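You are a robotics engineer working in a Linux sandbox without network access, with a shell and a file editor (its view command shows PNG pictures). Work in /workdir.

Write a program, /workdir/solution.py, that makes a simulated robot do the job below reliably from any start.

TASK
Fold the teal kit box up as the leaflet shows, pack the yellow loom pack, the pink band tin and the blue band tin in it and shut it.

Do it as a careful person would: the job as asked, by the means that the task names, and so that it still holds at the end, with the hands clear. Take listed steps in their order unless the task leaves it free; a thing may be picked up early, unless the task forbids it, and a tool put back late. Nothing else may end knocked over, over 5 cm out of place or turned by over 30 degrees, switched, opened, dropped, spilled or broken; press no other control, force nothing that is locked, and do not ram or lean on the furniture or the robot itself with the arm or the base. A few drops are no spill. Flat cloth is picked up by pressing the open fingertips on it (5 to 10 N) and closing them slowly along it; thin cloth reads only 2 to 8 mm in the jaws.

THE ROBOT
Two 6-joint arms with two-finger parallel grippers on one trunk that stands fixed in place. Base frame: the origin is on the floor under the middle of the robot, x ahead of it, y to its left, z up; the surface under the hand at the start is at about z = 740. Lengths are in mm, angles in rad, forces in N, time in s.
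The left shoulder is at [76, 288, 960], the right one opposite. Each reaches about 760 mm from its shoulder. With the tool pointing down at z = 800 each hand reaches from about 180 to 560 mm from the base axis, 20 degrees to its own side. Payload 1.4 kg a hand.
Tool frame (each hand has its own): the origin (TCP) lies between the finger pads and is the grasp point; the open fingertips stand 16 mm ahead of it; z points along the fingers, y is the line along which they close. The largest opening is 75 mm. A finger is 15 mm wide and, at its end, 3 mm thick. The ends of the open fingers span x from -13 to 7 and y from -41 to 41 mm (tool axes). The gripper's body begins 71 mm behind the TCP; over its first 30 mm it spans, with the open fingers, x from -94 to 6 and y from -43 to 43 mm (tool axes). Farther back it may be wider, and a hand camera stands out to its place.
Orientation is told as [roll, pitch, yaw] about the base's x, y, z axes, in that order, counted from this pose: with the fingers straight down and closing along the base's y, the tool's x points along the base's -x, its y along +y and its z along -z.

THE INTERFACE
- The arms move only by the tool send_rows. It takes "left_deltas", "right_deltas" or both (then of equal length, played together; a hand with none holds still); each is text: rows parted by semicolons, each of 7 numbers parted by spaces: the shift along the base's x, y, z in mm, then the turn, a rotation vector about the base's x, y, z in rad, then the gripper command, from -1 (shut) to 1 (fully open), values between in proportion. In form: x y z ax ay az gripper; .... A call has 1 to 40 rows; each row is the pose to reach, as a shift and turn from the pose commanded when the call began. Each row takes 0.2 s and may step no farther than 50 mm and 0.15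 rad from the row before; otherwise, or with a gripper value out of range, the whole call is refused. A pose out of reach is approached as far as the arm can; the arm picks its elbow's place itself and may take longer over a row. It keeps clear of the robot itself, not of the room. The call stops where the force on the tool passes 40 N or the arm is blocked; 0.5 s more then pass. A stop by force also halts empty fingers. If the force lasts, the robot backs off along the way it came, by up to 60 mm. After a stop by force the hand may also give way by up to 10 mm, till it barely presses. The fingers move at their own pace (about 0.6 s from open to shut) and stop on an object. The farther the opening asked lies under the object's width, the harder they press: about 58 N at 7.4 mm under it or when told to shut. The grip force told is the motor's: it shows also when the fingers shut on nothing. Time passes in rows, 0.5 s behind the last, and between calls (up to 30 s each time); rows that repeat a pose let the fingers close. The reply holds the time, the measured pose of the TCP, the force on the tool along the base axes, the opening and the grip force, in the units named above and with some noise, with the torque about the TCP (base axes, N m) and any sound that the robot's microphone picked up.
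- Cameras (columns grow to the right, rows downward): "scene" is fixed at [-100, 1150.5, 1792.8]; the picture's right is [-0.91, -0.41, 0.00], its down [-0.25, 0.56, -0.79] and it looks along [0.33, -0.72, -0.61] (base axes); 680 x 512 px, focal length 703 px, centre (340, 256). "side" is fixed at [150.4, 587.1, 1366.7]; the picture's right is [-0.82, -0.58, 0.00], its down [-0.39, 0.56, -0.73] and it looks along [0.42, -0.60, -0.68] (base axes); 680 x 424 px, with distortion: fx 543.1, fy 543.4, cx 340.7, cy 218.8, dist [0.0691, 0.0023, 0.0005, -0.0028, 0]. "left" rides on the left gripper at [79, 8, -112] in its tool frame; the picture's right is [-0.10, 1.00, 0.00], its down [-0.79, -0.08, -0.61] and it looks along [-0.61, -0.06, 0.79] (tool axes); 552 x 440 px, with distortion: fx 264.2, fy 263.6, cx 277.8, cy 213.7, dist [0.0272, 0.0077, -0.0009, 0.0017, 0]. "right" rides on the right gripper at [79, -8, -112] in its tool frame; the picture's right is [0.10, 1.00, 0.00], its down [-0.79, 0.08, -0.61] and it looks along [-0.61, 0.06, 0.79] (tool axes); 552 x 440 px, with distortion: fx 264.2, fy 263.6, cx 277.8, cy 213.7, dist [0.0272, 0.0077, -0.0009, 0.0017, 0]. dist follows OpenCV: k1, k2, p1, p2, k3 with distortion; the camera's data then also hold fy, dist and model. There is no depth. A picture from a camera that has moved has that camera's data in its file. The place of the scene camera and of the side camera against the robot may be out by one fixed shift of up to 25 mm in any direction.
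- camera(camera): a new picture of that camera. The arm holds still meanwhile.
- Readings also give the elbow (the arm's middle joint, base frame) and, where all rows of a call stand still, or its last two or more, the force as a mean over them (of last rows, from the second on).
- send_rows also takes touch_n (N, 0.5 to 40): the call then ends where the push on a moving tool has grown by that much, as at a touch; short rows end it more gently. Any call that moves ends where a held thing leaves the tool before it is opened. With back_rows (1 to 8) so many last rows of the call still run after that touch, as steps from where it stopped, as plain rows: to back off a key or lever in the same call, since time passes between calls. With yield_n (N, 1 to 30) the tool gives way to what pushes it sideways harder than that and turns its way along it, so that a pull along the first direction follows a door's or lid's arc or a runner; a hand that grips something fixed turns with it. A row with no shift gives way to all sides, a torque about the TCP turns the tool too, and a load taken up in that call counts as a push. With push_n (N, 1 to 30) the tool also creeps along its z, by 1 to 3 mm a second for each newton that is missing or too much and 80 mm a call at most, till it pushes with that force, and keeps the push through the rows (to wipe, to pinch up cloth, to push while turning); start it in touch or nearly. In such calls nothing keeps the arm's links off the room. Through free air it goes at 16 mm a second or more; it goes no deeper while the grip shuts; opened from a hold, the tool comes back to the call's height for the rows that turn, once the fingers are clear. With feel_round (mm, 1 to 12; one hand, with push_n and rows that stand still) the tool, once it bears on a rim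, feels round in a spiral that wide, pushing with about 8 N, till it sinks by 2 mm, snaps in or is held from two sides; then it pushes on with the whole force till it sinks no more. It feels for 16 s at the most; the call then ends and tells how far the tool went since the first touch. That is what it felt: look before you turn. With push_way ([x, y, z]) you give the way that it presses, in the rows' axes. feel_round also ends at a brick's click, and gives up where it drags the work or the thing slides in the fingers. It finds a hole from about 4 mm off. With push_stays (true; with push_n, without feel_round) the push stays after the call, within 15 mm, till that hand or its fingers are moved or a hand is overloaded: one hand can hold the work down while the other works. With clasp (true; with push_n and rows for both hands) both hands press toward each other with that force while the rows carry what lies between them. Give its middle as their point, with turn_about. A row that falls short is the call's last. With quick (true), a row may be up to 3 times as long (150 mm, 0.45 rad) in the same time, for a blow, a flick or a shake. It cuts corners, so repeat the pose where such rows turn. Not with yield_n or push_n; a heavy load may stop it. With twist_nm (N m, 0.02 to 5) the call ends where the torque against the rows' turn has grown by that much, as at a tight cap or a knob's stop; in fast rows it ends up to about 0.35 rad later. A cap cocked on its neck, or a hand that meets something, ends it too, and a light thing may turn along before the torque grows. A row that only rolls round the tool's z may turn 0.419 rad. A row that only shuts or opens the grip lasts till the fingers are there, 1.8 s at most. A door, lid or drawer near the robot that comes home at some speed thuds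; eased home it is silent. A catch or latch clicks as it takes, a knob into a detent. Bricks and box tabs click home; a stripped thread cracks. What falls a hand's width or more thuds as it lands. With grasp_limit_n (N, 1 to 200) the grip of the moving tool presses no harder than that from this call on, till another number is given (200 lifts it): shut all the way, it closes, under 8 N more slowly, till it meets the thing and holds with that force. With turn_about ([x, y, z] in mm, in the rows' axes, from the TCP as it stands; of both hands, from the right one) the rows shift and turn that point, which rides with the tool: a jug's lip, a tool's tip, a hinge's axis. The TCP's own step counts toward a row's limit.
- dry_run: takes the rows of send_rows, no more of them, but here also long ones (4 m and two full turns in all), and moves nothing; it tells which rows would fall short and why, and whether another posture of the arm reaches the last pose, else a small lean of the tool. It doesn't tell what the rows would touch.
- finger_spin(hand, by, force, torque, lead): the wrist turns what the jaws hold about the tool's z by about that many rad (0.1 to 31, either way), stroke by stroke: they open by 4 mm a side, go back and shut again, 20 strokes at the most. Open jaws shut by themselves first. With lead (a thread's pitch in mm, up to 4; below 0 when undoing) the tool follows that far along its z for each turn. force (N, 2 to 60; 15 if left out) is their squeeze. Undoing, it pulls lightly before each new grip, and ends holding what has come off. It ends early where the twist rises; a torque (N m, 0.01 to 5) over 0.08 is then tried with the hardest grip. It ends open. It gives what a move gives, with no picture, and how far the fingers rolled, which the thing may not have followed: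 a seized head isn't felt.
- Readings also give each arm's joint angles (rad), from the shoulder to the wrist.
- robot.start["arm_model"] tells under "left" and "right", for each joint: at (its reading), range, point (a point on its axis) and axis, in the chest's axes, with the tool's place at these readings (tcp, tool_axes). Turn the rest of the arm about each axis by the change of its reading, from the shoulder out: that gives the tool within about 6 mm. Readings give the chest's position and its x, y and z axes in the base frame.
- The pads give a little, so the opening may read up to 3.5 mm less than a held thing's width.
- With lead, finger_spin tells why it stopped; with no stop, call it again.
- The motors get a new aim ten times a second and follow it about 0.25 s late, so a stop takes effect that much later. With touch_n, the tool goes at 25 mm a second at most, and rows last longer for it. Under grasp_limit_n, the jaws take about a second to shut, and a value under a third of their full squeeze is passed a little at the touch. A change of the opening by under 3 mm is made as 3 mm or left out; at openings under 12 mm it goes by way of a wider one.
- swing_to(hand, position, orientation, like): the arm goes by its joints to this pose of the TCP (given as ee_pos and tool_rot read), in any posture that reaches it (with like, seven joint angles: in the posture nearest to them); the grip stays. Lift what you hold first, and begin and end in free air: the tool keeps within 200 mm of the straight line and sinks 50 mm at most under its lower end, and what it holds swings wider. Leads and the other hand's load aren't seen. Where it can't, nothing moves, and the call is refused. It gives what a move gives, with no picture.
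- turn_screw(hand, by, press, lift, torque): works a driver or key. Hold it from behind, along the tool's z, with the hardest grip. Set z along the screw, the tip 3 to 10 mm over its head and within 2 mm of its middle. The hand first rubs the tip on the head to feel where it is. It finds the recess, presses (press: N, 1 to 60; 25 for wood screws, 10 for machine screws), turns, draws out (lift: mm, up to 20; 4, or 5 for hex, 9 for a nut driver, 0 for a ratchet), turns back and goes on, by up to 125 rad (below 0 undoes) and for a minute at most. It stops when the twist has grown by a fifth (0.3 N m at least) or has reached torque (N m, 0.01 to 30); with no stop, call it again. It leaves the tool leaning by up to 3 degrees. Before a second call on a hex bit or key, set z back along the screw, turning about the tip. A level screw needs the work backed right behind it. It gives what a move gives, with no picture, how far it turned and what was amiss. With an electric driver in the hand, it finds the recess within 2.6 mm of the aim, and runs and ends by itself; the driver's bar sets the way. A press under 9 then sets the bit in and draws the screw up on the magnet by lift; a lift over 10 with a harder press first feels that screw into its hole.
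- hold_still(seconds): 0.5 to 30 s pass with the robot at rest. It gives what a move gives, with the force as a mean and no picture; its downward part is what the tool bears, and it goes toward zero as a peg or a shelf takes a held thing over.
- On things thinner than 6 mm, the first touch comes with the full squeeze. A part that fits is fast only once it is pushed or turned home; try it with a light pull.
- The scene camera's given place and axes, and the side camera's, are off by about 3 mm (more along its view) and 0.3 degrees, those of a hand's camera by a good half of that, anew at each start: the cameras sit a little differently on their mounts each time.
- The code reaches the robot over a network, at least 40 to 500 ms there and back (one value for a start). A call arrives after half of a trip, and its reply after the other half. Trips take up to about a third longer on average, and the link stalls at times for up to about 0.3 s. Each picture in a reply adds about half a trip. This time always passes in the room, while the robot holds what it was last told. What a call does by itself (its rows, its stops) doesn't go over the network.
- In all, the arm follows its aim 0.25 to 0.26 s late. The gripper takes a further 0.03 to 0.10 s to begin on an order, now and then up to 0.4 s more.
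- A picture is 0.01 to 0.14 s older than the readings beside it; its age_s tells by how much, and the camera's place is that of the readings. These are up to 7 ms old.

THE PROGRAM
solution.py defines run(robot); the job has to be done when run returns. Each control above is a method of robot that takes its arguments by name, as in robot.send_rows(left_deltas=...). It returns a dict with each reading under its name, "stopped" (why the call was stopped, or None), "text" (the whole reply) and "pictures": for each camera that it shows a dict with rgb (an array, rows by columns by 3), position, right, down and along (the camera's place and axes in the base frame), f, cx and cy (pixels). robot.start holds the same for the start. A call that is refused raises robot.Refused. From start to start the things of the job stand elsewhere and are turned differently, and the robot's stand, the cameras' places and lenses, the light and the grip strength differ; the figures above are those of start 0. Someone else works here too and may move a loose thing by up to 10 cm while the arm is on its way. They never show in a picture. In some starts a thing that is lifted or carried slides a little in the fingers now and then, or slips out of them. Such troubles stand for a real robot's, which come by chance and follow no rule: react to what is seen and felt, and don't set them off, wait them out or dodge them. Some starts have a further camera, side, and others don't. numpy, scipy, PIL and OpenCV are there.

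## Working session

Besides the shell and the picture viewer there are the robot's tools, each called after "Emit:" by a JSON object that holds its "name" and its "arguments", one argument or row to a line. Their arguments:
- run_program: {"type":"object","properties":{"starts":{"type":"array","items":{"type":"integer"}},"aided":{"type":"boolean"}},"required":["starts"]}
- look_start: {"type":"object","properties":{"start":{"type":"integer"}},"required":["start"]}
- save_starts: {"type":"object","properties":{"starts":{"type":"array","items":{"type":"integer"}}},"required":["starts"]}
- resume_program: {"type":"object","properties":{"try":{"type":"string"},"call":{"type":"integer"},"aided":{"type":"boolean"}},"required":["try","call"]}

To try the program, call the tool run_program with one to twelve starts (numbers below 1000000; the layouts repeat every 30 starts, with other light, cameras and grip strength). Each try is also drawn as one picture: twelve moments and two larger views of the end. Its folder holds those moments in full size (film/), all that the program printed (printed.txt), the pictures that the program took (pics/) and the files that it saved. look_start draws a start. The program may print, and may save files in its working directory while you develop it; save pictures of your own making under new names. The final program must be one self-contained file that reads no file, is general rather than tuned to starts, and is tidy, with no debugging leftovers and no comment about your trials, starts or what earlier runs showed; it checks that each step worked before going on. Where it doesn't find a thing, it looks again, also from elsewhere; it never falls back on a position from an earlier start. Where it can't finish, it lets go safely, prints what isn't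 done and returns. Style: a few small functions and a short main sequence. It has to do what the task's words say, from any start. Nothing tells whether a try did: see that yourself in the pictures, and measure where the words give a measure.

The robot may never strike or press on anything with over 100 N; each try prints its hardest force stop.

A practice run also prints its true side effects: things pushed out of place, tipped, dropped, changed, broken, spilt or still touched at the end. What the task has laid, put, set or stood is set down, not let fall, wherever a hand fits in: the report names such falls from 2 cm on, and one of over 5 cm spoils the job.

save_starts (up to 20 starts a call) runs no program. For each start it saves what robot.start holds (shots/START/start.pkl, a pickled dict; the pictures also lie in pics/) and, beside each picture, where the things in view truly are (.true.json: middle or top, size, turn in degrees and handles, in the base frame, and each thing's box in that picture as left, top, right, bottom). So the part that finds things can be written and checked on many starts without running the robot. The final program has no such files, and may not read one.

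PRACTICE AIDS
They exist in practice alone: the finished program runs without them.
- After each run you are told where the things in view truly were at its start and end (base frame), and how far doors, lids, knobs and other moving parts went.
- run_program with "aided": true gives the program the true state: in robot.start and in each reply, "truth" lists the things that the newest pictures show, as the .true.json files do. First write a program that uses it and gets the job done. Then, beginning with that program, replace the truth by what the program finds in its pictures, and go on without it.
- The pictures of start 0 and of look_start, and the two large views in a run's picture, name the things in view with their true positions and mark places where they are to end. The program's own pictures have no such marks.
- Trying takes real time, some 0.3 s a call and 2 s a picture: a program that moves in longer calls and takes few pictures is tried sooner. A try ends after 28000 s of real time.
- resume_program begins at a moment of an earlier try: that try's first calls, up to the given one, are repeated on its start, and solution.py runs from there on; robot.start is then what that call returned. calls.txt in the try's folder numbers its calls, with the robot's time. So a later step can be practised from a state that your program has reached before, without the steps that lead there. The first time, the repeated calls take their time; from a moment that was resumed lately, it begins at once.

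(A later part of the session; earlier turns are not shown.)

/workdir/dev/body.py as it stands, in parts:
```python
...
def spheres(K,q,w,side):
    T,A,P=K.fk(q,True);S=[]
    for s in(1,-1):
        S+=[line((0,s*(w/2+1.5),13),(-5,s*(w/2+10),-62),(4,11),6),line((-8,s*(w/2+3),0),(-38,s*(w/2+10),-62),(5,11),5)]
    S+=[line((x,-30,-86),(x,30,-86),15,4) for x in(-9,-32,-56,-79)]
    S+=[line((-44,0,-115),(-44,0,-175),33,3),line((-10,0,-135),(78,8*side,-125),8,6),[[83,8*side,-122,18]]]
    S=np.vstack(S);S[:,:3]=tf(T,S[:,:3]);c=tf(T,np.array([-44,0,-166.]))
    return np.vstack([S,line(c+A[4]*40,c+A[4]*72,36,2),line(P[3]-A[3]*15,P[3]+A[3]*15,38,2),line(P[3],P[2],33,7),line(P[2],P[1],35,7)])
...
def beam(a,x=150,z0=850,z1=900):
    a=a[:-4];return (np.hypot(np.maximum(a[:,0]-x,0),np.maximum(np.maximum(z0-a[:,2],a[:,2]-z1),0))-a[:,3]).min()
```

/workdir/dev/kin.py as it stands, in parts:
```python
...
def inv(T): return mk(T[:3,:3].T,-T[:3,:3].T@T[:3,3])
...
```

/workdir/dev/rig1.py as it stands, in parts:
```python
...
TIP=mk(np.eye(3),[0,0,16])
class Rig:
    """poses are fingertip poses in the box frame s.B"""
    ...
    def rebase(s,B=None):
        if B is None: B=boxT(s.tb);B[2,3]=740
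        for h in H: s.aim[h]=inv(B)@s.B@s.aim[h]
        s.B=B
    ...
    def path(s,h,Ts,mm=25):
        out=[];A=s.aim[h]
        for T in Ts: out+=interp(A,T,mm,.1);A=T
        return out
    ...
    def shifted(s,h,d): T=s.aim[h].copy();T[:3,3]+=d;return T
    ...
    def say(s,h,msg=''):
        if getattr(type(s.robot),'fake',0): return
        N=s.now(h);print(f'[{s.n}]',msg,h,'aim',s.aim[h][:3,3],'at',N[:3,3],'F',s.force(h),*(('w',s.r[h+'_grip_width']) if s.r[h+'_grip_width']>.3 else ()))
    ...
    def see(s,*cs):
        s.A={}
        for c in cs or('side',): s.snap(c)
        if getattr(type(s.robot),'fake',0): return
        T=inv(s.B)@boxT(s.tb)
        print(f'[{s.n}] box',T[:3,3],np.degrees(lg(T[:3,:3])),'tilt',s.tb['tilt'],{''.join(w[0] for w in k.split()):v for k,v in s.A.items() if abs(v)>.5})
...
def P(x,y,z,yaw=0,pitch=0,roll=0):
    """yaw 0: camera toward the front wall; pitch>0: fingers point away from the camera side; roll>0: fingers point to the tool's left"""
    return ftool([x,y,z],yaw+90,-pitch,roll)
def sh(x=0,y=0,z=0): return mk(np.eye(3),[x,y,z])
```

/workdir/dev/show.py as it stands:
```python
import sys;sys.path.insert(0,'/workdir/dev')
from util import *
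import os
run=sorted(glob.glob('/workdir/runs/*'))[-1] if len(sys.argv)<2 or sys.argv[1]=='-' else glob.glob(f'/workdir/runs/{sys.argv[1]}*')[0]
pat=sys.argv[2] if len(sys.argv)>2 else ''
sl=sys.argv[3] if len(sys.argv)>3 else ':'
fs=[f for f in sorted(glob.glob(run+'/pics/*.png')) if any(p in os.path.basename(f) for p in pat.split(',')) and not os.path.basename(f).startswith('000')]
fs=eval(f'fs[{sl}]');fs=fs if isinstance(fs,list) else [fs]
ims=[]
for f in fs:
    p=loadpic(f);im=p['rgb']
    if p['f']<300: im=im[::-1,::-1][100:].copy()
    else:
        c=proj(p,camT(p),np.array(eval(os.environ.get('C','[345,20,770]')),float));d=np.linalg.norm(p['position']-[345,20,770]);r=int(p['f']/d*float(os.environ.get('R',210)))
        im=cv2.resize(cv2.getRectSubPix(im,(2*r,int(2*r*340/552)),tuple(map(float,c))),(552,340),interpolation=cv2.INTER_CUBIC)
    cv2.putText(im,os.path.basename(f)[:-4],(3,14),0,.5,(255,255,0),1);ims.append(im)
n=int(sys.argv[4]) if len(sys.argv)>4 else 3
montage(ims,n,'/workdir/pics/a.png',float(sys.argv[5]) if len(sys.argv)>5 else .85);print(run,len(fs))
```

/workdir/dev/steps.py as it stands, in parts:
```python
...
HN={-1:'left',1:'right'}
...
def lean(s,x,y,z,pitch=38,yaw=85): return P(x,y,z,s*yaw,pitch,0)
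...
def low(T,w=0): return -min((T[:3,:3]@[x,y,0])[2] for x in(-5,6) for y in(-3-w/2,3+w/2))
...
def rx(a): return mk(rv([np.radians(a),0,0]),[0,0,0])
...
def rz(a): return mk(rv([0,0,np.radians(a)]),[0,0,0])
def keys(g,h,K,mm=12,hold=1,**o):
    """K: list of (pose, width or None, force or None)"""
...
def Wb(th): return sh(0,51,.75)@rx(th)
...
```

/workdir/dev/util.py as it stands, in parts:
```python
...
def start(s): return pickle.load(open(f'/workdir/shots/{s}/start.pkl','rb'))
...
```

View /workdir/pics/a.png

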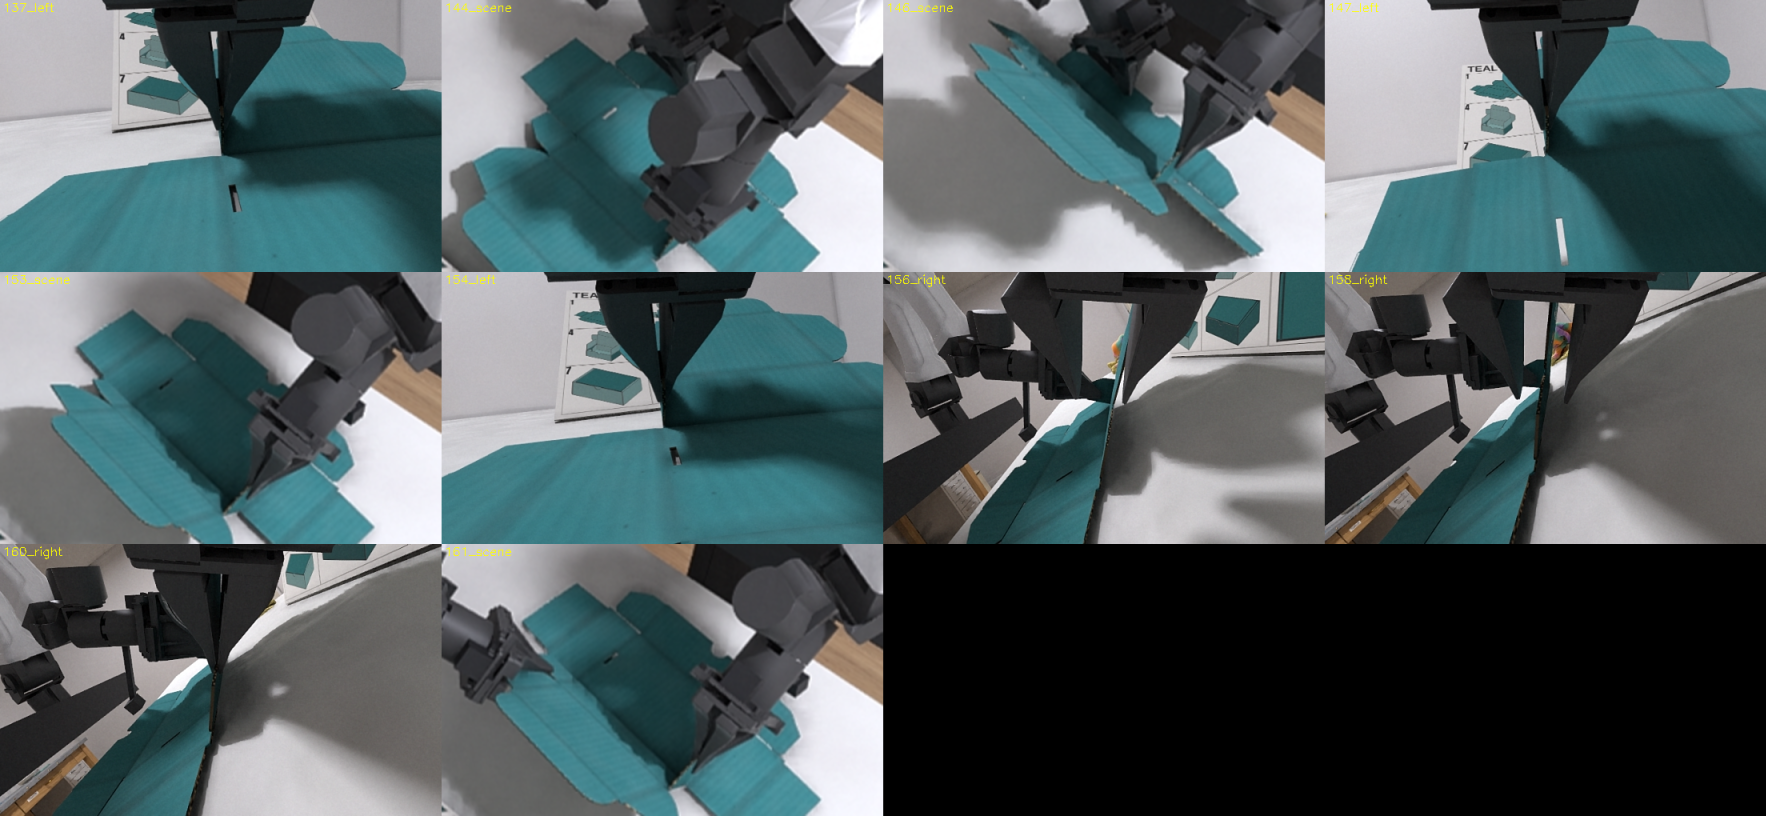

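```bash
cd /workdir; cat > solution.py <<'EOF'
import sys;sys.path.insert(0,'/workdir/dev')
from steps import *
def run(robot):
    g=Rig(robot,(28,130));h='left';r='right';fake=getattr(type(robot),'fake',0)
    Gr=inv(Wb(90))@P(103,51,28,90,45,0)
    q=lambda x,z:Wb(48)@P(x-27.5,27,z,0,8,0)
    keys(g,h,[(q(-53.5,19),55),q(-85,19),q(-105,12),q(-115,4),q(-117,0)],10);g.see(h)
    keys(g,h,[q(-117,15),q(-125,50)],12);g.see(h)
    keys(g,h,[(lean(-1,-190,0,100,35,70),0)],30,0)
    keys(g,r,[Wb(t)@Gr for t in range(60,131,10)],12);g.say(r);g.see('scene')
    keys(g,r,[Wb(t)@Gr for t in(140,147)],12);g.say(r);g.see('scene',h)
    c=lambda x,y,z:lean(-1,x,y,z,40,80)
    keys(g,h,[c(-60,20,70),c(-50,20,30),(c(-50,20,22),None,[0,0,-1])],12);g.see(h)
    keys(g,r,[(Wb(147)@Gr,20),Wb(147)@Gr@sh(0,0,-60)],12,0);g.see(r)
    keys(g,h,[(c(-50,18,5),None,[0,0,-4])],5);g.say(h);g.see(r,'scene')
    keys(g,h,[(c(-50,20,17),None,O),c(-50,32,28),c(-50,45,32),c(-60,62,32)],6);g.see(r,'scene')
    keys(g,h,[c(-100,70,70),c(-180,60,110)],20);g.see(h,'scene')
EOF
python3 dev/fake.py 19 28 130
```

```text
Traceback (most recent call last):
  File "/workdir/dev/fake.py", line 41, in <module>
    runpy.run_path('/workdir/solution.py')['run'](r);print('ok',r.n,'calls',round(r.t),'s')
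    ~~~~~~~~~~~~~~~~~~~~~~~~~~~~~~~~~~~~~~~~~~~~~^^^
  File "/workdir/solution.py", line 11, in run
    keys(g,r,[Wb(t)@Gr for t in(140,147)],12);g.say(r);g.see('scene',h)
    ~~~~^^^^^^^^^^^^^^^^^^^^^^^^^^^^^^^^^^^^^
  File "/workdir/dev/steps.py", line 87, in keys
    return g.play({h:Ts+[Ts[-1]]*hold},grips={h:W},forces={h:F},**o)
           ~~~~~~^^^^^^^^^^^^^^^^^^^^^^^^^^^^^^^^^^^^^^^^^^^^^^^^^^^
  File "/workdir/dev/rig1.py", line 51, in play
    if e>1 or m.min()<.01: raise RuntimeError(f'{h} unreachable {T[:3,3]} {np.degrees(q)} {e}')
                           ^^^^^^^^^^^^^^^^^^^^^^^^^^^^^^^^^^^^^^^^^^^^^^^^^^^^^^^^^^^^^^^^^^^^
RuntimeError: right unreachable [103.   29.1  16.9] [ 48.8  49.2 151.6 -85.8  94.2 -60.4] 0.0009198363019900246
```

```bash
cd /workdir; cat > /tmp/t.py <<'EOF'
import sys;sys.path.insert(0,'/workdir/dev')
from steps import *
import util,body
S=util.start(19);K={h:Kin(S['arm_model'][h]) for h in H}
print(np.degrees(K['right'].rng).T)
for xc,yc,yaw in((355,80,-97),(355,80,-90),(400,80,-90),(355,150,-90),(400,150,-90),(355,0,-90),(400,0,-90)):
    B=mk(rz(yaw)[:3,:3],[xc,yc,740]);print(xc,yc,yaw)
    for gam in(45,):
        Gr=inv(Wb(90))@P(103,51,28,90,gam,0);q=K['right'].at
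        for t in(50,90,120,135,148):
            q,e=K['right'].ik(B@Wb(t)@Gr@inv(TIP),q);print('   ',t,np.degrees(q),round(e),round(body.beam(body.spheres(K['right'],q,0,-1))))
EOF
python3 /tmp/t.py
```

```text
[[-148.  -88.    2.  -88.    2. -118.]
 [ 173.  118.  175.   88.  178.  118.]]
355 80 -97
    50 [ 19.9  64.   67.7  57.2  33.3 -50.7] 0 122
    90 [ 28.5  32.7 120.   -2.9  54.9 -44.7] 0 140
    120 [ 39.1  30.4 144.1 -45.5  76.4 -50. ] 0 60
    135 [ 45.1  40.1 150.3 -70.4  87.7 -56. ] 0 7
    148 [ 49.8  53.9 150.9 -92.7  96.6 -63.5] 0 -20
355 80 -90
    50 [ 21.   77.3  40.9  79.2  34.6 -61.1] 0 98
    90 [ 27.4  36.8 111.2   7.2  51.1 -53.8] 0 162
    120 [ 35.4  31.5 139.9 -40.1  68.2 -57.3] 0 82
    135 [ 40.   40.1 147.9 -67.2  77.3 -62.2] 0 28
    148 [ 43.7  53.6 149.7 -91.2  84.5 -68.4] 0 -1
400 80 -90
    50 [ 19.3  95.4   3.7  99.5  35.1 -63.1] 31 69
    90 [ 24.6 125.4 -70.4 102.3  50.  -57.1] 0 24
    120 [  31.1  147.5 -102.5   87.5   65.   -60.4] 0 4
    135 [  34.7  162.  -111.8   71.4   72.8  -65.1] 0 22
    148 [  37.6  175.7 -114.8   51.5   78.8  -70.7] 0 22
355 150 -90
    50 [ 28.1  90.2  13.8  82.7  33.1 -48.3] 1 67
    90 [ 35.8 128.  -74.6  96.3  55.  -44.5] 0 4
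    120 [  44.6  147.6 -101.2   83.    75.2  -51. ] 0 4
    135 [  49.4  160.3 -108.6   68.4   85.4  -57.4] 0 16
    148 [  53.1  172.2 -110.6   50.5   93.1  -64.9] 0 6
400 150 -90
    50 [ 26.   96.    2.   90.6  33.4 -51. ] 43 60
    90 [ 32.5 121.8 -61.1  91.1  53.4 -48. ] 0 18
    120 [ 39.9 142.9 -92.   79.3  71.6 -54.1] 0 -4
    135 [  43.9  155.3 -100.7   65.8   80.7  -60.2] 0 15
    148 [  47.   166.7 -103.7   49.    87.5  -67.2] 0 26
355 0 -90
    50 [ 12.   74.2  48.7  85.9  38.2 -75.1] 0 109
    90 [ 16.   33.3 116.4  14.9  47.2 -67.9] 0 153
    120 [ 21.4  26.9 148.3 -39.   58.1 -68.1] 0 78
    135 [ 24.9  38.7 157.6 -72.6  64.5 -70.7] 0 25
    148 [  27.9   57.6  159.3 -103.3   69.9  -74.7] 0 -8
400 0 -90
    50 [ 11.   95.1   5.6 108.5  38.6 -76.1] 24 76
    90 [ 14.2 127.1 -75.4 114.5  46.7 -70.3] 0 31
    120 [  18.4  150.  -110.    97.6   56.   -70.7] 0 9
    135 [  21.   166.8 -120.4   78.4   61.2  -73.2] 0 26
    148 [  23.1  183.8 -123.7   54.1   65.5  -76.8] 0 12
```

```bash
cd /workdir; cat > solution.py <<'EOF'
import sys;sys.path.insert(0,'/workdir/dev')
from steps import *
def run(robot):
    g=Rig(robot,(28,130));h='left';r='right';fake=getattr(type(robot),'fake',0)
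    Gr=inv(Wb(90))@P(103,51,28,90,45,0)
    q=lambda x,z:Wb(48)@P(x-27.5,27,z,0,8,0)
    keys(g,h,[(q(-53.5,19),55),q(-85,19),q(-105,12),q(-115,4),q(-117,0)],10);g.see(h)
    keys(g,h,[q(-117,15),q(-125,50)],12);g.see(h)
    keys(g,h,[(lean(-1,-190,20,100,35,70),0)],30,0)
    keys(g,r,[sh(0,(t-48)/92*40)@Wb(t)@Gr for t in range(60,141,10)],12);g.say(r);g.see('scene')
    g.rebase(g.B@sh(0,40));g.see(h)
    c=lambda x,y,z:lean(-1,x,y,z,40,70)
    keys(g,h,[c(-60,30,70),c(-50,26,35),(c(-50,26,26),None,[0,0,-1])],12);g.see(h)
    keys(g,r,[(Wb(140)@Gr,20),Wb(140)@Gr@sh(0,0,-60)],12,0);g.see(r)
    keys(g,h,[c(-50,21,16),(c(-50,19,5),None,[0,0,-4])],5);g.say(h);g.see(r,'scene')
    keys(g,h,[(c(-50,22,17),None,O),c(-50,34,28),c(-50,48,32),c(-60,62,32)],6);g.see(r,'scene')
    keys(g,h,[c(-100,70,70),c(-180,60,110)],20);g.see(h,'scene')
EOF
python3 dev/fake.py 19 28 130
```

```text
   #141 arms 143 beam -3 table 20
   #143 arms 188 beam -3 table 41
   #146 arms 188 beam -3 table 45
   #149 arms 222 beam -3 table 47
ok 151 calls 28 s
```

```bash
cd /workdir; sed -i 's/(t-48)\/92\*40/(t-48)\/87*65/; s/range(60,141,10)/range(55,136,10)/; s/sh(0,40))/sh(0,65))/; s/Wb(140)/Wb(135)/g; s/c(-50,26,35),(c(-50,26,26)/c(-50,27,38),(c(-50,27,28)/' solution.py; python3 dev/fake.py 19 28 130
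```

```text
ok 151 calls 28 s
```

Emit:
{"name": "resume_program", "arguments": {
  "try": "028_start19",
  "call": 130,
  "aided": true
}}

```text
start 19: the program ran to its end; ended at 217 s after 21 calls; force stops 0; side effects: none; picture: runs/029_start19/film.png
truly, at the start (base frame, mm): teal kit box middle [334.0, 22.0, 741.0], turned -115.0 degrees; yellow loom pack middle [396.0, -427.0, 758.0], turned 152.0 degrees; teal kit box inside top [338.0, 20.0, 742.0], turned -115.0 degrees; pink band tin middle [467.0, -295.0, 757.0], turned 152.0 degrees; blue band tin middle [431.0, -361.0, 757.0], turned 152.0 degrees; teal kit box front wall middle [266.0, 53.0, 741.0], turned to 0.0 degrees (shut 90.0, open 0.0); teal kit box right front ear middle [223.0, -43.0, 741.0], turned to -0.0 degrees (shut 90.0, open 0.0); teal kit box right outer wall middle [288.0, -79.0, 741.0], turned to -0.0 degrees (shut 90.0, open 0.0); teal kit box right wall top middle [277.0, -104.0, 741.0], turned to -0.0 degrees (shut 90.0, open 0.0); teal kit box right inner wall middle [265.0, -128.0, 741.0], turned to -0.0 degrees (shut 90.0, open 0.0); teal kit box right back ear middle [358.0, -105.0, 741.0], turned to 0.0 degrees (shut 90.0, open 0.0); teal kit box back wall middle [403.0, -10.0, 741.0], turned to -0.0 degrees (shut 90.0, open 0.0); teal kit box left front ear middle [311.0, 149.0, 741.0], turned to -0.0 degrees (shut 90.0, open 0.0); teal kit box left outer wall middle [381.0, 123.0, 741.0], turned to -0.0 degrees (shut 90.0, open 0.0); party goods board middle [431.0, -361.0, 744.0], turned 152.0 degrees; teal kit box left wall top middle [392.0, 148.0, 741.0], turned to -0.0 degrees (shut 90.0, open 0.0)
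truly, at the end (base frame, mm): teal kit box middle [367.0, 58.0, 741.0], turned -60.0 degrees; yellow loom pack middle [396.0, -427.0, 758.0], turned 152.0 degrees; teal kit box inside top [370.0, 60.0, 742.0], turned -60.0 degrees; pink band tin middle [467.0, -295.0, 757.0], turned 152.0 degrees; blue band tin middle [431.0, -361.0, 757.0], turned 152.0 degrees; teal kit box right front ear middle [357.0, -69.0, 751.0], turned to 1.1 degrees (shut 90.0, open 0.0); teal kit box right wall top middle [436.0, -61.0, 741.0], turned to 1.2 degrees (shut 90.0, open 0.0); teal kit box right outer wall middle [422.0, -37.0, 741.0], turned to 0.0 degrees (shut 90.0, open 0.0); teal kit box right inner wall middle [450.0, -84.0, 742.0], turned to -0.0 degrees (shut 90.0, open 0.0); teal kit box right back ear middle [467.0, -5.0, 764.0], turned to -0.3 degrees (shut 90.0, open 0.0); teal kit box right lid wing middle [474.0, 10.0, 841.0], turned to 1.4 degrees (shut 90.0, open 0.0); teal kit box left lid wing middle [378.0, 176.0, 841.0], turned to 1.4 degrees (shut 90.0, open 0.0); teal kit box front wall middle [303.0, 21.0, 751.0], turned to 24.4 degrees (shut 90.0, open 0.0); teal kit box back wall middle [414.0, 86.0, 766.0], turned to 80.2 degrees (shut 90.0, open 0.0); teal kit box tuck flap middle [438.0, 100.0, 910.0], turned to -0.9 degrees (shut 90.0, open 0.0); teal kit box lid middle [426.0, 93.0, 839.0], turned to -1.0 degrees (shut 90.0, open 0.0)
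truly, parts that move: teal kit box front wall turns from 90 (shut) to 0 (open) degrees: 0 at the start, 0 to 53.5 on the way, 24.4 at the end; teal kit box right front ear turns from 90 (shut) to 0 (open) degrees: -0 at the start, -0 to 1.1 on the way, 1.1 at the end; teal kit box right outer wall turns from 90 (shut) to 0 (open) degrees: -0 at the start, -1 to 3 on the way, 0 at the end; teal kit box right wall top turns from 90 (shut) to 0 (open) degrees: -0 at the start, -0 to 1.4 on the way, 1.2 at the end; teal kit box right inner wall turns from 90 (shut) to 0 (open) degrees: -0 at the start, -0 to -0 on the way, -0 at the end; teal kit box right back ear turns from 90 (shut) to 0 (open) degrees: 0 at the start, -3.8 to 1.6 on the way, -0.3 at the end; teal kit box back wall turns from 90 (shut) to 0 (open) degrees: -0 at the start, -2.6 to 139.9 on the way, 80.2 at the end; teal kit box left front ear turns from 90 (shut) to 0 (open) degrees: -0 at the start, -0 to -0 on the way, 0 at the end
[132] box [-2.5  3.7  3. ] [0. 0. 0.] tilt 3 {'lbe': -2.7, 'rlw': 1.6, 'llw': 1.2, 'bw': 45.3}
[134] box [-2.5  3.7  3. ] [0. 0. 0.] tilt 3 {'rlw': 1.6, 'lbe': 14.9, 'bw': 45.3}
[136]  right aim [103.   96.7  20. ] at [99.9 97.  25.4] F [-1.4  1.8 -1.4] w 0.9
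[137] box [-7.3 75.7  8. ] [ 0.  0. -1.] tilt 4 {'rbe': -3.8, 'row': 3.0, 'rwt': 1.4, 'rlw': -1.3, 'rfe': 1.1, 'bw': 133.8, 'llw': 1.2, 'l': -1.8}
[138] box [-7.3 10.7  8. ] [ 0.  0. -1.] tilt 4 {'rbe': -3.8, 'row': 3.0, 'rwt': 1.4, 'rlw': -1.3, 'rfe': 1.1, 'bw': 133.8, 'llw': 1.2, 'l': -1.8}
[140] box [-0.2 10.5  1. ] [0. 0. 2.] tilt 0 {'rbe': 1.6, 'row': -1.0, 'rwt': 1.3, 'llw': 1.4, 'rlw': 1.8, 'bw': 135.0, 'l': -1.3, 'rfe': 1.1}
[142] box [-0.5 12.5  1. ] [0. 0. 2.] tilt 0 {'llw': 1.4, 'lbe': -2.3, 'rlw': 1.5, 'rwt': 1.3, 'bw': 139.9, 'l': -1.3, 'rbe': -2.6, 'rfe': 1.1}
[143]  left aim [-50.  19.   5.] at [-52.3  16.4   4.5] F [ 1.   0.3 -4.4]
[145] box [ 19.  -47.6   1. ] [ 0.  0. 37.] tilt 0 {'bw': 90.7, 'rfe': 1.1, 'rwt': 1.3, 'lbe': 12.0, 'l': -0.9, 'rlw': 1.4, 'llw': 1.4}
[148] box [ 20.  -47.4   1. ] [ 0.  0. 37.] tilt 0 {'rfe': 1.1, 'rwt': 1.2, 'bw': 80.2, 'l': -1.0, 'llw': 1.4, 'rlw': 1.4, 'lbe': 12.0, 'tf': -0.9}
[151] box [ 20.  -47.4   1. ] [ 0.  0. 37.] tilt 0 {'rfe': 1.1, 'rwt': 1.2, 'rlw': 1.4, 'llw': 1.4, 'fw': 24.4, 'bw': 80.2, 'tf': -0.9, 'l': -1.0}
```

```bash
cd /workdir; C=[400,80,800] R=260 python3 dev/show.py - scene,left,right 1: 4 .7
```

```text
/workdir/runs/029_start19 12
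```

View /workdir/pics/a.png

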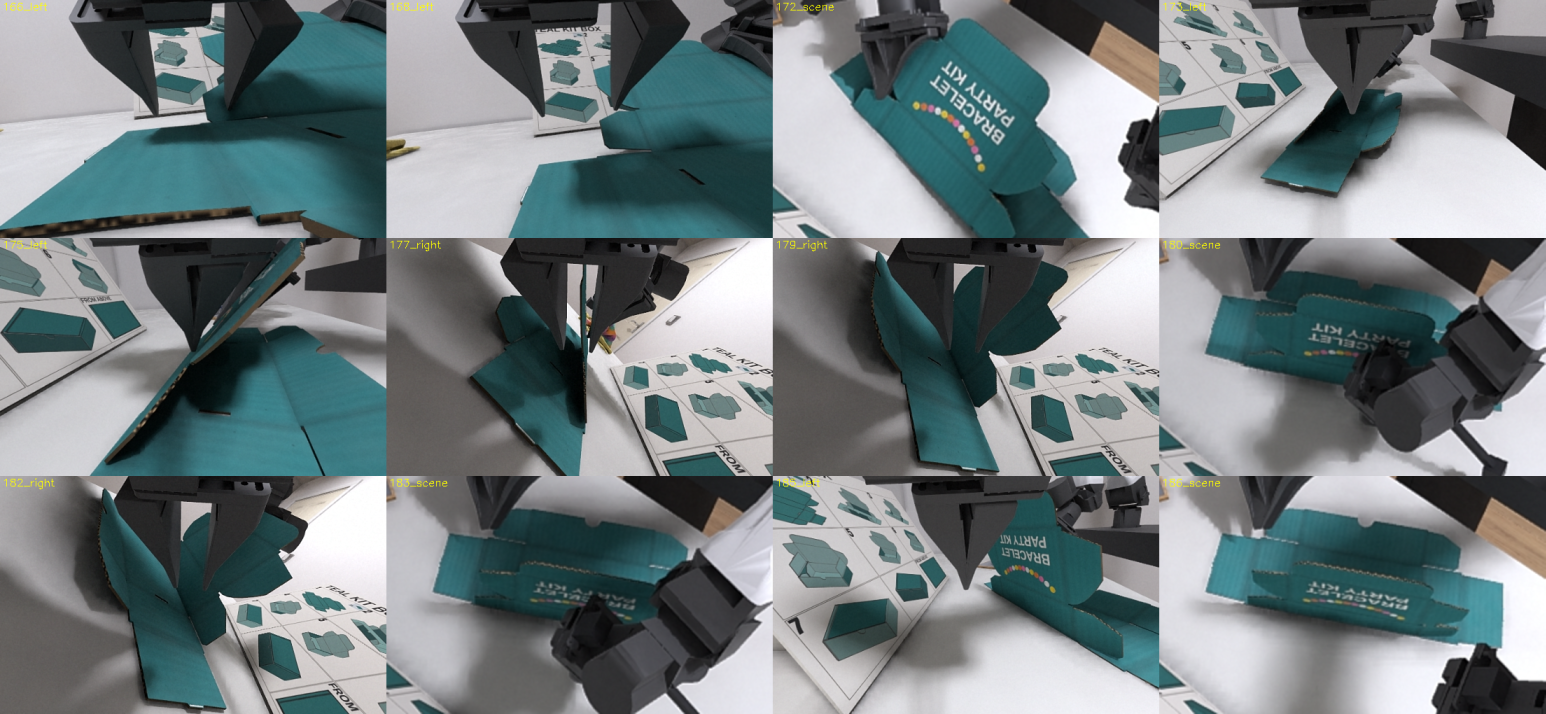

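```bash
cd /workdir; cat >> dev/steps.py <<'EOF'
def hold(g,s,x,y,pitch=45,yaw=80,f=12,roll=0):
    h=HN[s];c=lambda z:sh(x,y,z)@rx(roll)@lean(s,0,0,0,pitch,yaw);z=1.5+low(c(0))
    keys(g,h,[(c(95),0,O)],35,0);keys(g,h,[c(z+10)],20,0);keys(g,h,[(c(z),None,[0,0,-3])],4,1);keys(g,h,[(c(z),None,[0,0,-f])]);g.say(h,'hold')
def unhold(g,s):
    h=HN[s];keys(g,h,[(g.aim[h],None,O),g.shifted(h,[0,0,85]),lean(s,s*200,-20,130,25,50)],30,0)
def front(g,s=-1):
    h=HN[s];c=lambda y,z,r:sh(s*45,y,z)@rx(r)@lean(s,0,0,0,15,85)
    keys(g,h,[(c(-115,80,10),0,O)],30,0);keys(g,h,[c(-112,10,15)],20);g.see(h)
    keys(g,h,[c(-100,9,15),c(-90,19,15),c(-77,28,15),c(-55,32,10),c(-35,29,5),c(-24,20,0),c(-19,9,0),(c(-18,5,0),None,[0,0,-3])],8);g.say(h,'flat');g.see('scene')
    keys(g,h,[(c(-20,14,0),None,O),c(-30,26,0),c(-45,32,5),c(-68,33,10),c(-75,80,10)],10);g.see(h,'scene')
def ear(g,s,t):
    h=HN[s];p=lambda x,y,z=16:sh(s*x,t*y,z)@rx(12)@lean(s,0,0,0,38,80)
    keys(g,h,[(p(160,75,75),0,O)],30,0);keys(g,h,[p(118,72)],20);g.see(h)
    A=[p(83.3+30*np.cos(a)+6*np.sin(a),53-30*np.sin(a)+5*np.cos(a)) for a in np.radians([0,30,60,90,120,145,165])]
    keys(g,h,A,10);g.say(h,'ear');g.see(h,'scene')
    keys(g,h,A[-2:2:-1]+[p(112,25),p(150,25,50)],10);g.see(h)
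EOF
cat > solution.py <<'EOF'
import sys;sys.path.insert(0,'/workdir/dev')
from steps import *
def run(robot):
    g=Rig(robot,(29,138));h='left';r='right';fake=getattr(type(robot),'fake',0)
    Gr=inv(Wb(90))@P(103,51,28,90,45,0)
    keys(g,r,[(Wb(141)@Gr,None,[0,0,-2])],12);g.see('scene')
    keys(g,r,[sh(0,(t-141)/61*75)@rz((141-t)/61*7)@Wb(t)@Gr for t in range(130,79,-10)],12)
    keys(g,r,[(g.aim[r],25,O),g.aim[r]@sh(0,0,-70)],12,0);g.see('scene');g.rebase(g.B@sh(0,-75)@rz(7) if fake else None);print(g.B[:3,3],g.tb['yaw'])
    keys(g,r,[lean(1,150,-10,100,45,70)],30,0)
    hold(g,1,62,22,roll=12,yaw=75)
    front(g);ear(g,-1,-1);ear(g,-1,1)
EOF
python3 dev/fake.py 19 29 138
```

```text
[342.1  81.2 740. ] -98.0
   #149 arms 94 beam 18 table 18
   #150 arms 70 beam 6 table 18
   #152 arms 33 beam 12 table 18
ok 172 calls 48 s
```

```bash
cd /workdir; sed -i 's/61\*75/61*55/; s/sh(0,-75)/sh(0,-55)/' solution.py; python3 dev/fake.py 19 29 138
```

```text
[361.9  78.8 740. ] -98.0
ok 172 calls 48 s
```

Emit:
{"name": "resume_program", "arguments": {
  "try": "029_start19",
  "call": 138,
  "aided": true
}}

```text
start 19: the program ran to its end; ended at 250 s after 34 calls; force stops 0; side effects: kit box is still touched; picture: runs/030_start19/film.png
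truly, at the start (base frame, mm): teal kit box middle [334.0, 22.0, 741.0], turned -115.0 degrees; yellow loom pack middle [396.0, -427.0, 758.0], turned 152.0 degrees; teal kit box inside top [338.0, 20.0, 742.0], turned -115.0 degrees; pink band tin middle [467.0, -295.0, 757.0], turned 152.0 degrees; blue band tin middle [431.0, -361.0, 757.0], turned 152.0 degrees; teal kit box front wall middle [266.0, 53.0, 741.0], turned to 0.0 degrees (shut 90.0, open 0.0); teal kit box right front ear middle [223.0, -43.0, 741.0], turned to -0.0 degrees (shut 90.0, open 0.0); teal kit box right outer wall middle [288.0, -79.0, 741.0], turned to -0.0 degrees (shut 90.0, open 0.0); teal kit box right wall top middle [277.0, -104.0, 741.0], turned to -0.0 degrees (shut 90.0, open 0.0); teal kit box right inner wall middle [265.0, -128.0, 741.0], turned to -0.0 degrees (shut 90.0, open 0.0); teal kit box right back ear middle [358.0, -105.0, 741.0], turned to 0.0 degrees (shut 90.0, open 0.0); teal kit box back wall middle [403.0, -10.0, 741.0], turned to -0.0 degrees (shut 90.0, open 0.0); teal kit box left front ear middle [311.0, 149.0, 741.0], turned to -0.0 degrees (shut 90.0, open 0.0); teal kit box left outer wall middle [381.0, 123.0, 741.0], turned to -0.0 degrees (shut 90.0, open 0.0); party goods board middle [431.0, -361.0, 744.0], turned 152.0 degrees; teal kit box left wall top middle [392.0, 148.0, 741.0], turned to -0.0 degrees (shut 90.0, open 0.0)
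truly, at the end (base frame, mm): teal kit box middle [374.0, 81.0, 741.0], turned -96.0 degrees; yellow loom pack middle [396.0, -427.0, 758.0], turned 152.0 degrees; teal kit box inside top [378.0, 81.0, 742.0], turned -96.0 degrees; pink band tin middle [467.0, -295.0, 757.0], turned 152.0 degrees; blue band tin middle [431.0, -361.0, 757.0], turned 152.0 degrees; teal kit box right outer wall middle [362.0, -29.0, 741.0], turned to 0.7 degrees (shut 90.0, open 0.0); teal kit box right back ear middle [421.0, -30.0, 763.0], turned to 0.9 degrees (shut 90.0, open 0.0); teal kit box left inner wall middle [391.0, 245.0, 741.0], turned to 0.1 degrees (shut 90.0, open 0.0); teal kit box right wall top middle [359.0, -56.0, 742.0], turned to 1.2 degrees (shut 90.0, open 0.0); teal kit box left wall top middle [389.0, 219.0, 741.0], turned to 0.3 degrees (shut 90.0, open 0.0); teal kit box left outer wall middle [386.0, 192.0, 741.0], turned to 0.0 degrees (shut 90.0, open 0.0); teal kit box back wall middle [433.0, 75.0, 765.0], turned to 70.4 degrees (shut 90.0, open 0.0); teal kit box left back ear middle [434.0, 178.0, 766.0], turned to 26.5 degrees (shut 90.0, open 0.0); teal kit box right inner wall middle [356.0, -83.0, 743.0], turned to -0.0 degrees (shut 90.0, open 0.0); teal kit box right front ear middle [290.0, -16.0, 749.0], turned to 1.3 degrees (shut 90.0, open 0.0); teal kit box left front ear middle [312.0, 194.0, 748.0], turned to -1.0 degrees (shut 90.0, open 0.0)
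truly, parts that move: teal kit box front wall turns from 90 (shut) to 0 (open) degrees: 0 at the start, 0 to 24.5 on the way, 18.1 at the end; teal kit box right front ear turns from 90 (shut) to 0 (open) degrees: -0 at the start, -0 to 1.5 on the way, 1.3 at the end; teal kit box right outer wall turns from 90 (shut) to 0 (open) degrees: -0 at the start, -0 to 3.3 on the way, 0.7 at the end; teal kit box right wall top turns from 90 (shut) to 0 (open) degrees: -0 at the start, -0 to 1.5 on the way, 1.2 at the end; teal kit box right inner wall turns from 90 (shut) to 0 (open) degrees: -0 at the start, -0 to -0 on the way, -0 at the end; teal kit box right back ear turns from 90 (shut) to 0 (open) degrees: 0 at the start, -4.2 to 1 on the way, 0.9 at the end; teal kit box back wall turns from 90 (shut) to 0 (open) degrees: -0 at the start, -0 to 138.2 on the way, 70.4 at the end; teal kit box left front ear turns from 90 (shut) to 0 (open) degrees: -0 at the start, -1.2 to -0 on the way, -1 at the end
[140] box [-7.4 11.7  9. ] [ 0.  0. -1.] tilt 5 {'rbe': -4.2, 'row': 3.3, 'rwt': 1.5, 'rlw': -1.1, 'rfe': 1.5, 'bw': 138.2, 'llw': 1.2, 'l': -1.1}
[143] box [ -3.7 -51.3   1. ] [0. 0. 7.] tilt 0 {'rlw': 1.4, 'rbe': 0.9, 'rwt': 1.3, 'row': 0.9, 'llw': 1.2, 'lbe': 15.3, 'l': -1.2}
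[366.  82. 740.] -90.0
[148] hold right aim [62.  22.   6.5] at [66.1 16.1 -0.6] F [ -0.2   0.2 -10.4]
[151] box [0. 0. 1.] [0. 0. 0.] tilt 0 {'row': 0.9, 'rbe': 0.9, 'fw': 24.4, 'rwt': 1.3, 'bw': 70.5, 'rfe': 1.4, 'rlw': 1.4, 'l': -1.2}
[152] flat left aim [-45. -18.   5.] at [-46.7 -20.8   3.2] F [ 0.  -0.1 -2. ]
[153] box [-2.  7.  1.] [ 0.  0. -5.] tilt 0 {'row': 0.7, 'rbe': 0.9, 'fw': 24.5, 'rwt': 1.3, 'bw': 69.5, 'rfe': 1.4, 'lbe': 15.4}
[156] box [-2.  7.  1.] [ 0.  0. -5.] tilt 0 {'row': 0.7, 'rbe': 0.9, 'rwt': 1.3, 'bw': 69.5, 'rfe': 1.4, 'fw': 24.5, 'rlw': 1.4, 'l': -1.3}
[159] box [-2.  7.  1.] [ 0.  0. -5.] tilt 0 {'lfe': -1.2, 'row': 0.7, 'rbe': 0.9, 'rwt': 1.3, 'bw': 69.5, 'rfe': 1.4, 'rlw': 1.4}
[160] ear left aim [-55.9 -40.4  16. ] at [-55.3 -41.3  15.8] F [-0.5 -0.2  0. ]
[162] box [-2.  7.  1.] [ 0.  0. -5.] tilt 0 {'row': 0.7, 'rbe': 0.9, 'lfe': -1.0, 'fw': 18.1, 'rwt': 1.3, 'bw': 69.5, 'rfe': 1.4, 'rlw': 1.4}
[164] box [-2.  7.  1.] [ 0.  0. -5.] tilt 0 {'row': 0.7, 'rbe': 0.9, 'rwt': 1.3, 'lfe': -1.0, 'bw': 69.5, 'rfe': 1.4, 'rlw': 1.4}
[167] box [-2.  7.  1.] [ 0.  0. -5.] tilt 0 {'lbe': 3.7, 'row': 0.7, 'rbe': 0.9, 'rwt': 1.3, 'llw': 1.2, 'bw': 69.8, 'rfe': 1.3}
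[168] ear left aim [-55.9  40.4  16. ] at [-57.7  40.1  15.9] F [ 0.7  0.3 -0.9]
[170] box [1. 8. 1.] [ 0.  0. -6.] tilt 0 {'lbe': 26.5, 'row': 0.7, 'rbe': 0.9, 'rwt': 1.3, 'bw': 70.4, 'rfe': 1.3, 'llw': 1.2}
[172] box [1. 8. 1.] [ 0.  0. -6.] tilt 0 {'row': 0.7, 'rbe': 0.9, 'rwt': 1.3, 'bw': 70.4, 'lbe': 26.5, 'rfe': 1.3, 'lfe': -1.0}
```

```bash
cd /workdir; C=[360,80,800] R=230 python3 dev/show.py - scene,left,right 1: 4 .7
```

```text
/workdir/runs/030_start19 14
```

View /workdir/pics/a.png

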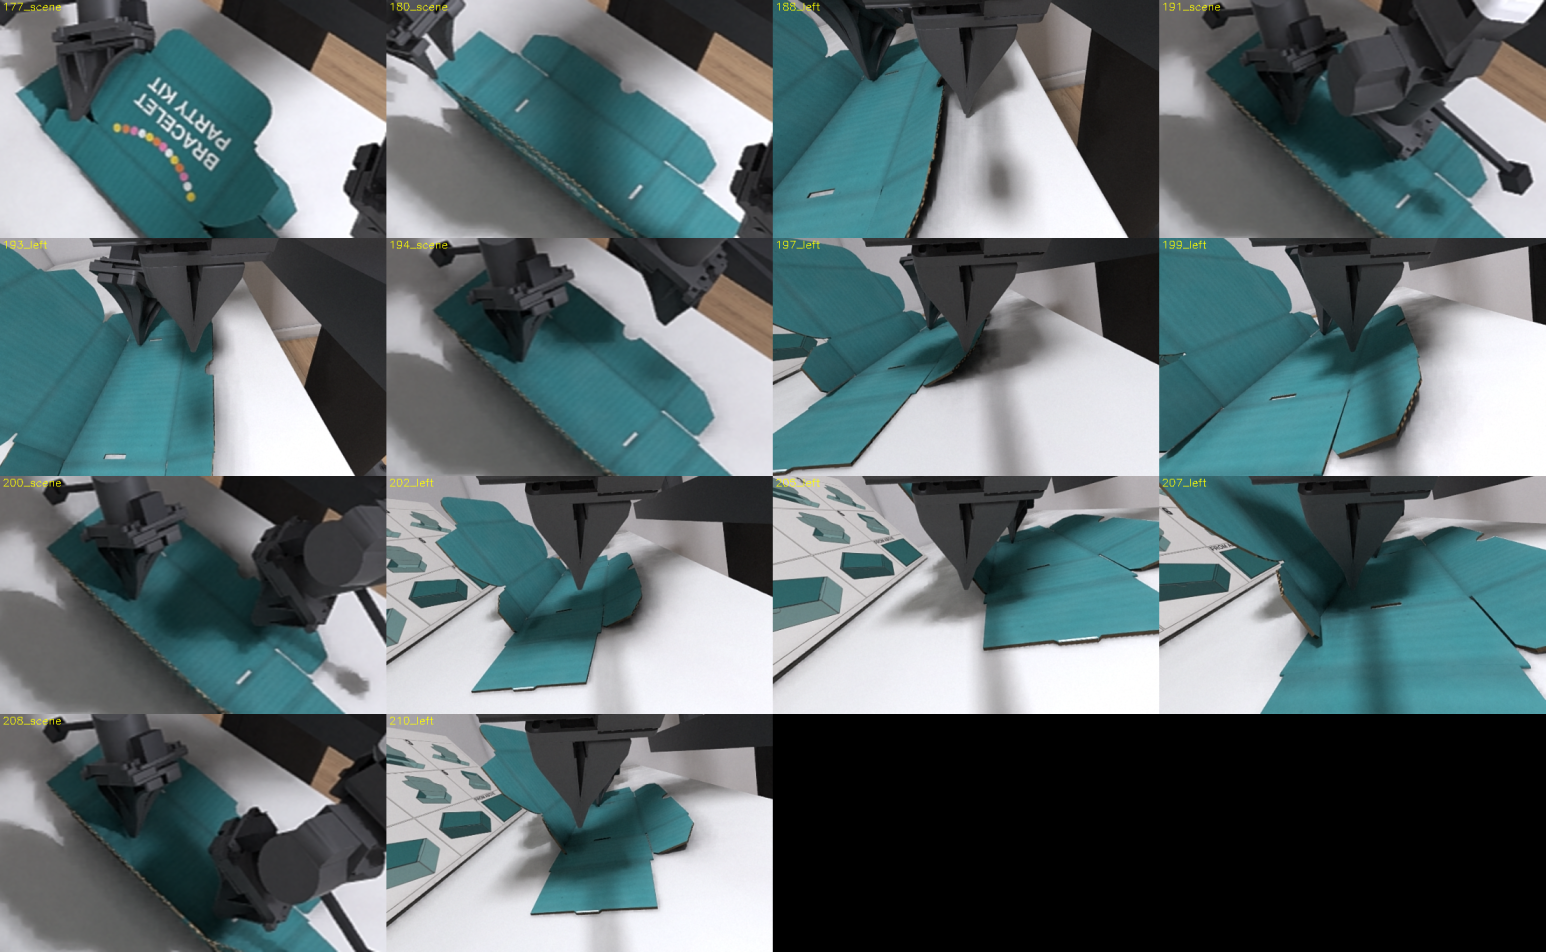

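```bash
cd /workdir; cat >> dev/steps.py <<'EOF'
def front(g,s=-1,w=36):
    h=HN[s];c=lambda y,z,r:sh(s*40,y,z)@rx(r)@lean(s,0,0,0,20,90)@sh(0,-s*w/2)
    keys(g,h,[(c(-112,70,15),w,O)],30,0);keys(g,h,[c(-108,6,18)],20);g.see(h)
    keys(g,h,[c(-97,6,18),c(-91,14,18),c(-80,22,18),c(-68,26,18)],6);g.say(h);g.see(h)
    keys(g,h,[c(-50,29,15),c(-35,28,10),c(-24,20,6),c(-18,10,5),(c(-17,5,5),None,[0,0,-4])],8);g.say(h,'flat');g.see('scene',h)
    keys(g,h,[(c(-20,14,5),None,O),c(-30,26,5),c(-45,32,5),c(-68,33,8),c(-70,80,8)],10);g.see(h,'scene')
def ear(g,s,t,th=90):
    h=HN[s];k=np.cos(np.radians(th))
    p=lambda x,y,r,z=16,pt=48:sh(s*x,t*(y+z*k),z)@rx(t*r)@lean(s,0,0,0,pt,85)
    keys(g,h,[(p(170,75+20*k,-5,70),0,O)],30,0);keys(g,h,[p(118,75+20*k,-5)],20);g.see(h)
    A=[p(118,55,0),p(116,36,8),p(105,24,12),p(86,20,14),p(68,22,16),p(55,30,16),p(50,39,16)]
    keys(g,h,A,10);g.say(h,'ear');g.see(h,'scene')
    keys(g,h,A[-2:2:-1]+[p(112,22,12),p(150,22,10,50)],10);g.see(h)
EOF
cat > solution.py <<'EOF'
import sys;sys.path.insert(0,'/workdir/dev')
from steps import *
def run(robot):
    g=Rig(robot,(30,148));h='left';r='right';fake=getattr(type(robot),'fake',0)
    keys(g,r,[(g.aim[r],None,[0,0,-18])])
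    front(g)
    if not fake: g.rebase()
    ear(g,-1,-1);ear(g,-1,1,70)
EOF
python3 dev/fake.py 19 30 148
```

```text
   #149 arms 239 beam 84 table 3
ok 176 calls 38 s
```

Emit:
{"name": "resume_program", "arguments": {
  "try": "030_start19",
  "call": 148,
  "aided": true
}}

```text
start 19: the program crashed; ended at 231 s after 12 calls; force stops 0; side effects: kit box is still touched; picture: runs/031_start19/film.png
truly, at the start (base frame, mm): teal kit box middle [334.0, 22.0, 741.0], turned -115.0 degrees; yellow loom pack middle [396.0, -427.0, 758.0], turned 152.0 degrees; teal kit box inside top [338.0, 20.0, 742.0], turned -115.0 degrees; pink band tin middle [467.0, -295.0, 757.0], turned 152.0 degrees; blue band tin middle [431.0, -361.0, 757.0], turned 152.0 degrees; teal kit box front wall middle [266.0, 53.0, 741.0], turned to 0.0 degrees (shut 90.0, open 0.0); teal kit box right front ear middle [223.0, -43.0, 741.0], turned to -0.0 degrees (shut 90.0, open 0.0); teal kit box right outer wall middle [288.0, -79.0, 741.0], turned to -0.0 degrees (shut 90.0, open 0.0); teal kit box right wall top middle [277.0, -104.0, 741.0], turned to -0.0 degrees (shut 90.0, open 0.0); teal kit box right inner wall middle [265.0, -128.0, 741.0], turned to -0.0 degrees (shut 90.0, open 0.0); teal kit box right back ear middle [358.0, -105.0, 741.0], turned to 0.0 degrees (shut 90.0, open 0.0); teal kit box back wall middle [403.0, -10.0, 741.0], turned to -0.0 degrees (shut 90.0, open 0.0); teal kit box left front ear middle [311.0, 149.0, 741.0], turned to -0.0 degrees (shut 90.0, open 0.0); teal kit box left outer wall middle [381.0, 123.0, 741.0], turned to -0.0 degrees (shut 90.0, open 0.0); party goods board middle [431.0, -361.0, 744.0],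 turned 152.0 degrees; teal kit box left wall top middle [392.0, 148.0, 741.0], turned to -0.0 degrees (shut 90.0, open 0.0)
truly, at the end (base frame, mm): teal kit box middle [396.0, 82.0, 741.0], turned -107.0 degrees; yellow loom pack middle [396.0, -427.0, 758.0], turned 152.0 degrees; teal kit box inside top [400.0, 81.0, 742.0], turned -107.0 degrees; pink band tin middle [467.0, -295.0, 757.0], turned 152.0 degrees; blue band tin middle [431.0, -361.0, 757.0], turned 152.0 degrees; teal kit box right outer wall middle [364.0, -24.0, 741.0], turned to 0.3 degrees (shut 90.0, open 0.0); teal kit box right back ear middle [423.0, -36.0, 763.0], turned to 0.9 degrees (shut 90.0, open 0.0); teal kit box right wall top middle [356.0, -50.0, 741.0], turned to 1.1 degrees (shut 90.0, open 0.0); teal kit box right front ear middle [297.0, 2.0, 751.0], turned to 1.3 degrees (shut 90.0, open 0.0); teal kit box right inner wall middle [349.0, -76.0, 742.0], turned to -0.0 degrees (shut 90.0, open 0.0); teal kit box back wall middle [454.0, 65.0, 764.0], turned to 67.8 degrees (shut 90.0, open 0.0); teal kit box front wall middle [325.0, 103.0, 751.0], turned to 24.4 degrees (shut 90.0, open 0.0); teal kit box right lid wing middle [455.0, -35.0, 835.0], turned to 1.4 degrees (shut 90.0, open 0.0); teal kit box left front ear middle [356.0, 204.0, 751.0], turned to 0.0 degrees (shut 90.0, open 0.0); teal kit box lid middle [482.0, 57.0, 833.0], turned to -1.7 degrees (shut 90.0, open 0.0); teal kit box left outer wall middle [427.0, 189.0, 741.0], turned to 0.0 degrees (shut 90.0, open 0.0)
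truly, parts that move: teal kit box front wall turns from 90 (shut) to 0 (open) degrees: 0 at the start, 0 to 36.4 on the way, 24.4 at the end; teal kit box right front ear turns from 90 (shut) to 0 (open) degrees: -0 at the start, -0 to 1.5 on the way, 1.3 at the end; teal kit box right outer wall turns from 90 (shut) to 0 (open) degrees: -0 at the start, -0 to 3.3 on the way, 0.3 at the end; teal kit box right wall top turns from 90 (shut) to 0 (open) degrees: -0 at the start, -0 to 1.5 on the way, 1.1 at the end; teal kit box right inner wall turns from 90 (shut) to 0 (open) degrees: -0 at the start, -0 to -0 on the way, -0 at the end; teal kit box right back ear turns from 90 (shut) to 0 (open) degrees: 0 at the start, -4.2 to 1 on the way, 0.9 at the end; teal kit box back wall turns from 90 (shut) to 0 (open) degrees: -0 at the start, -0 to 138.2 on the way, 67.8 at the end; teal kit box left front ear turns from 90 (shut) to 0 (open) degrees: -0 at the start, -0 to -0 on the way, 0 at the end
[152] box [0. 0. 1.] [0. 0. 0.] tilt 0 {'row': 0.9, 'fw': 24.4, 'rbe': 0.9, 'rwt': 1.3, 'bw': 70.5, 'rfe': 1.4, 'rlw': 1.4, 'l': -1.2}
[153]  left aim [-40.  -50.9  31.6] at [-43.1 -67.3  24.9] F [-0.3  2.3 -0.7] w 36.3
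[154] box [-1.  2.  1.] [ 0.  0. -2.] tilt 0 {'row': 0.8, 'fw': 36.4, 'rbe': 0.9, 'rwt': 1.3, 'bw': 70.3, 'rfe': 1.4, 'rlw': 1.4, 'l': -1.2}
[155] flat left aim [-40.    0.9   6.6] at [-55.5 -38.7   7.7] F [  2.6   3.5 -12.8] w 36.3
[157] box [ 0. 30.  1.] [  0.   0. -17.] tilt 0 {'fw': 15.4, 'rbe': 0.9, 'rwt': 1.1, 'rfe': 1.3, 'bw': 67.8, 'rlw': 1.4, 'l': -1.7}
[160] box [ 0. 30.  1.] [  0.   0. -17.] tilt 0 {'rbe': 0.9, 'rwt': 1.1, 'rfe': 1.3, 'bw': 67.8, 'fw': 24.4, 'rlw': 1.4, 'l': -1.7}
Traceback (most recent call last):
  File "solution.py", line 8, in run
    ear(g,-1,-1);ear(g,-1,1,70)
    ~~~^^^^^^^^^
  File "/workdir/dev/steps.py", line 142, in ear
    keys(g,h,[(p(170,75+20*k,-5,70),0,O)],30,0);keys(g,h,[p(118,75+20*k,-5)],20);g.see(h)
    ~~~~^^^^^^^^^^^^^^^^^^^^^^^^^^^^^^^^^^^^^^^
  File "/workdir/dev/steps.py", line 87, in keys
    return g.play({h:Ts+[Ts[-1]]*hold},grips={h:W},forces={h:F},**o)
           ~~~~~~^^^^^^^^^^^^^^^^^^^^^^^^^^^^^^^^^^^^^^^^^^^^^^^^^^^
  File "/workdir/dev/rig1.py", line 51, in play
    if e>1 or m.min()<.01: raise RuntimeError(f'{h} unreachable {T[:3,3]} {np.degrees(q)} {e}')
                           ^^^^^^^^^^^^^^^^^^^^^^^^^^^^^^^^^^^^^^^^^^^^^^^^^^^^^^^^^^^^^^^^^^^^
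RuntimeError: left unreachable [-170.  -75.   70.] [ -12.9   31.3  109.4   61.    45.3 -126.2] 7.102940072484647e-05
```

```bash
cd /workdir; C=[360,80,800] R=230 python3 dev/show.py - scene,left,right 1: 4 .7
```

```text
/workdir/runs/031_start19 5
```

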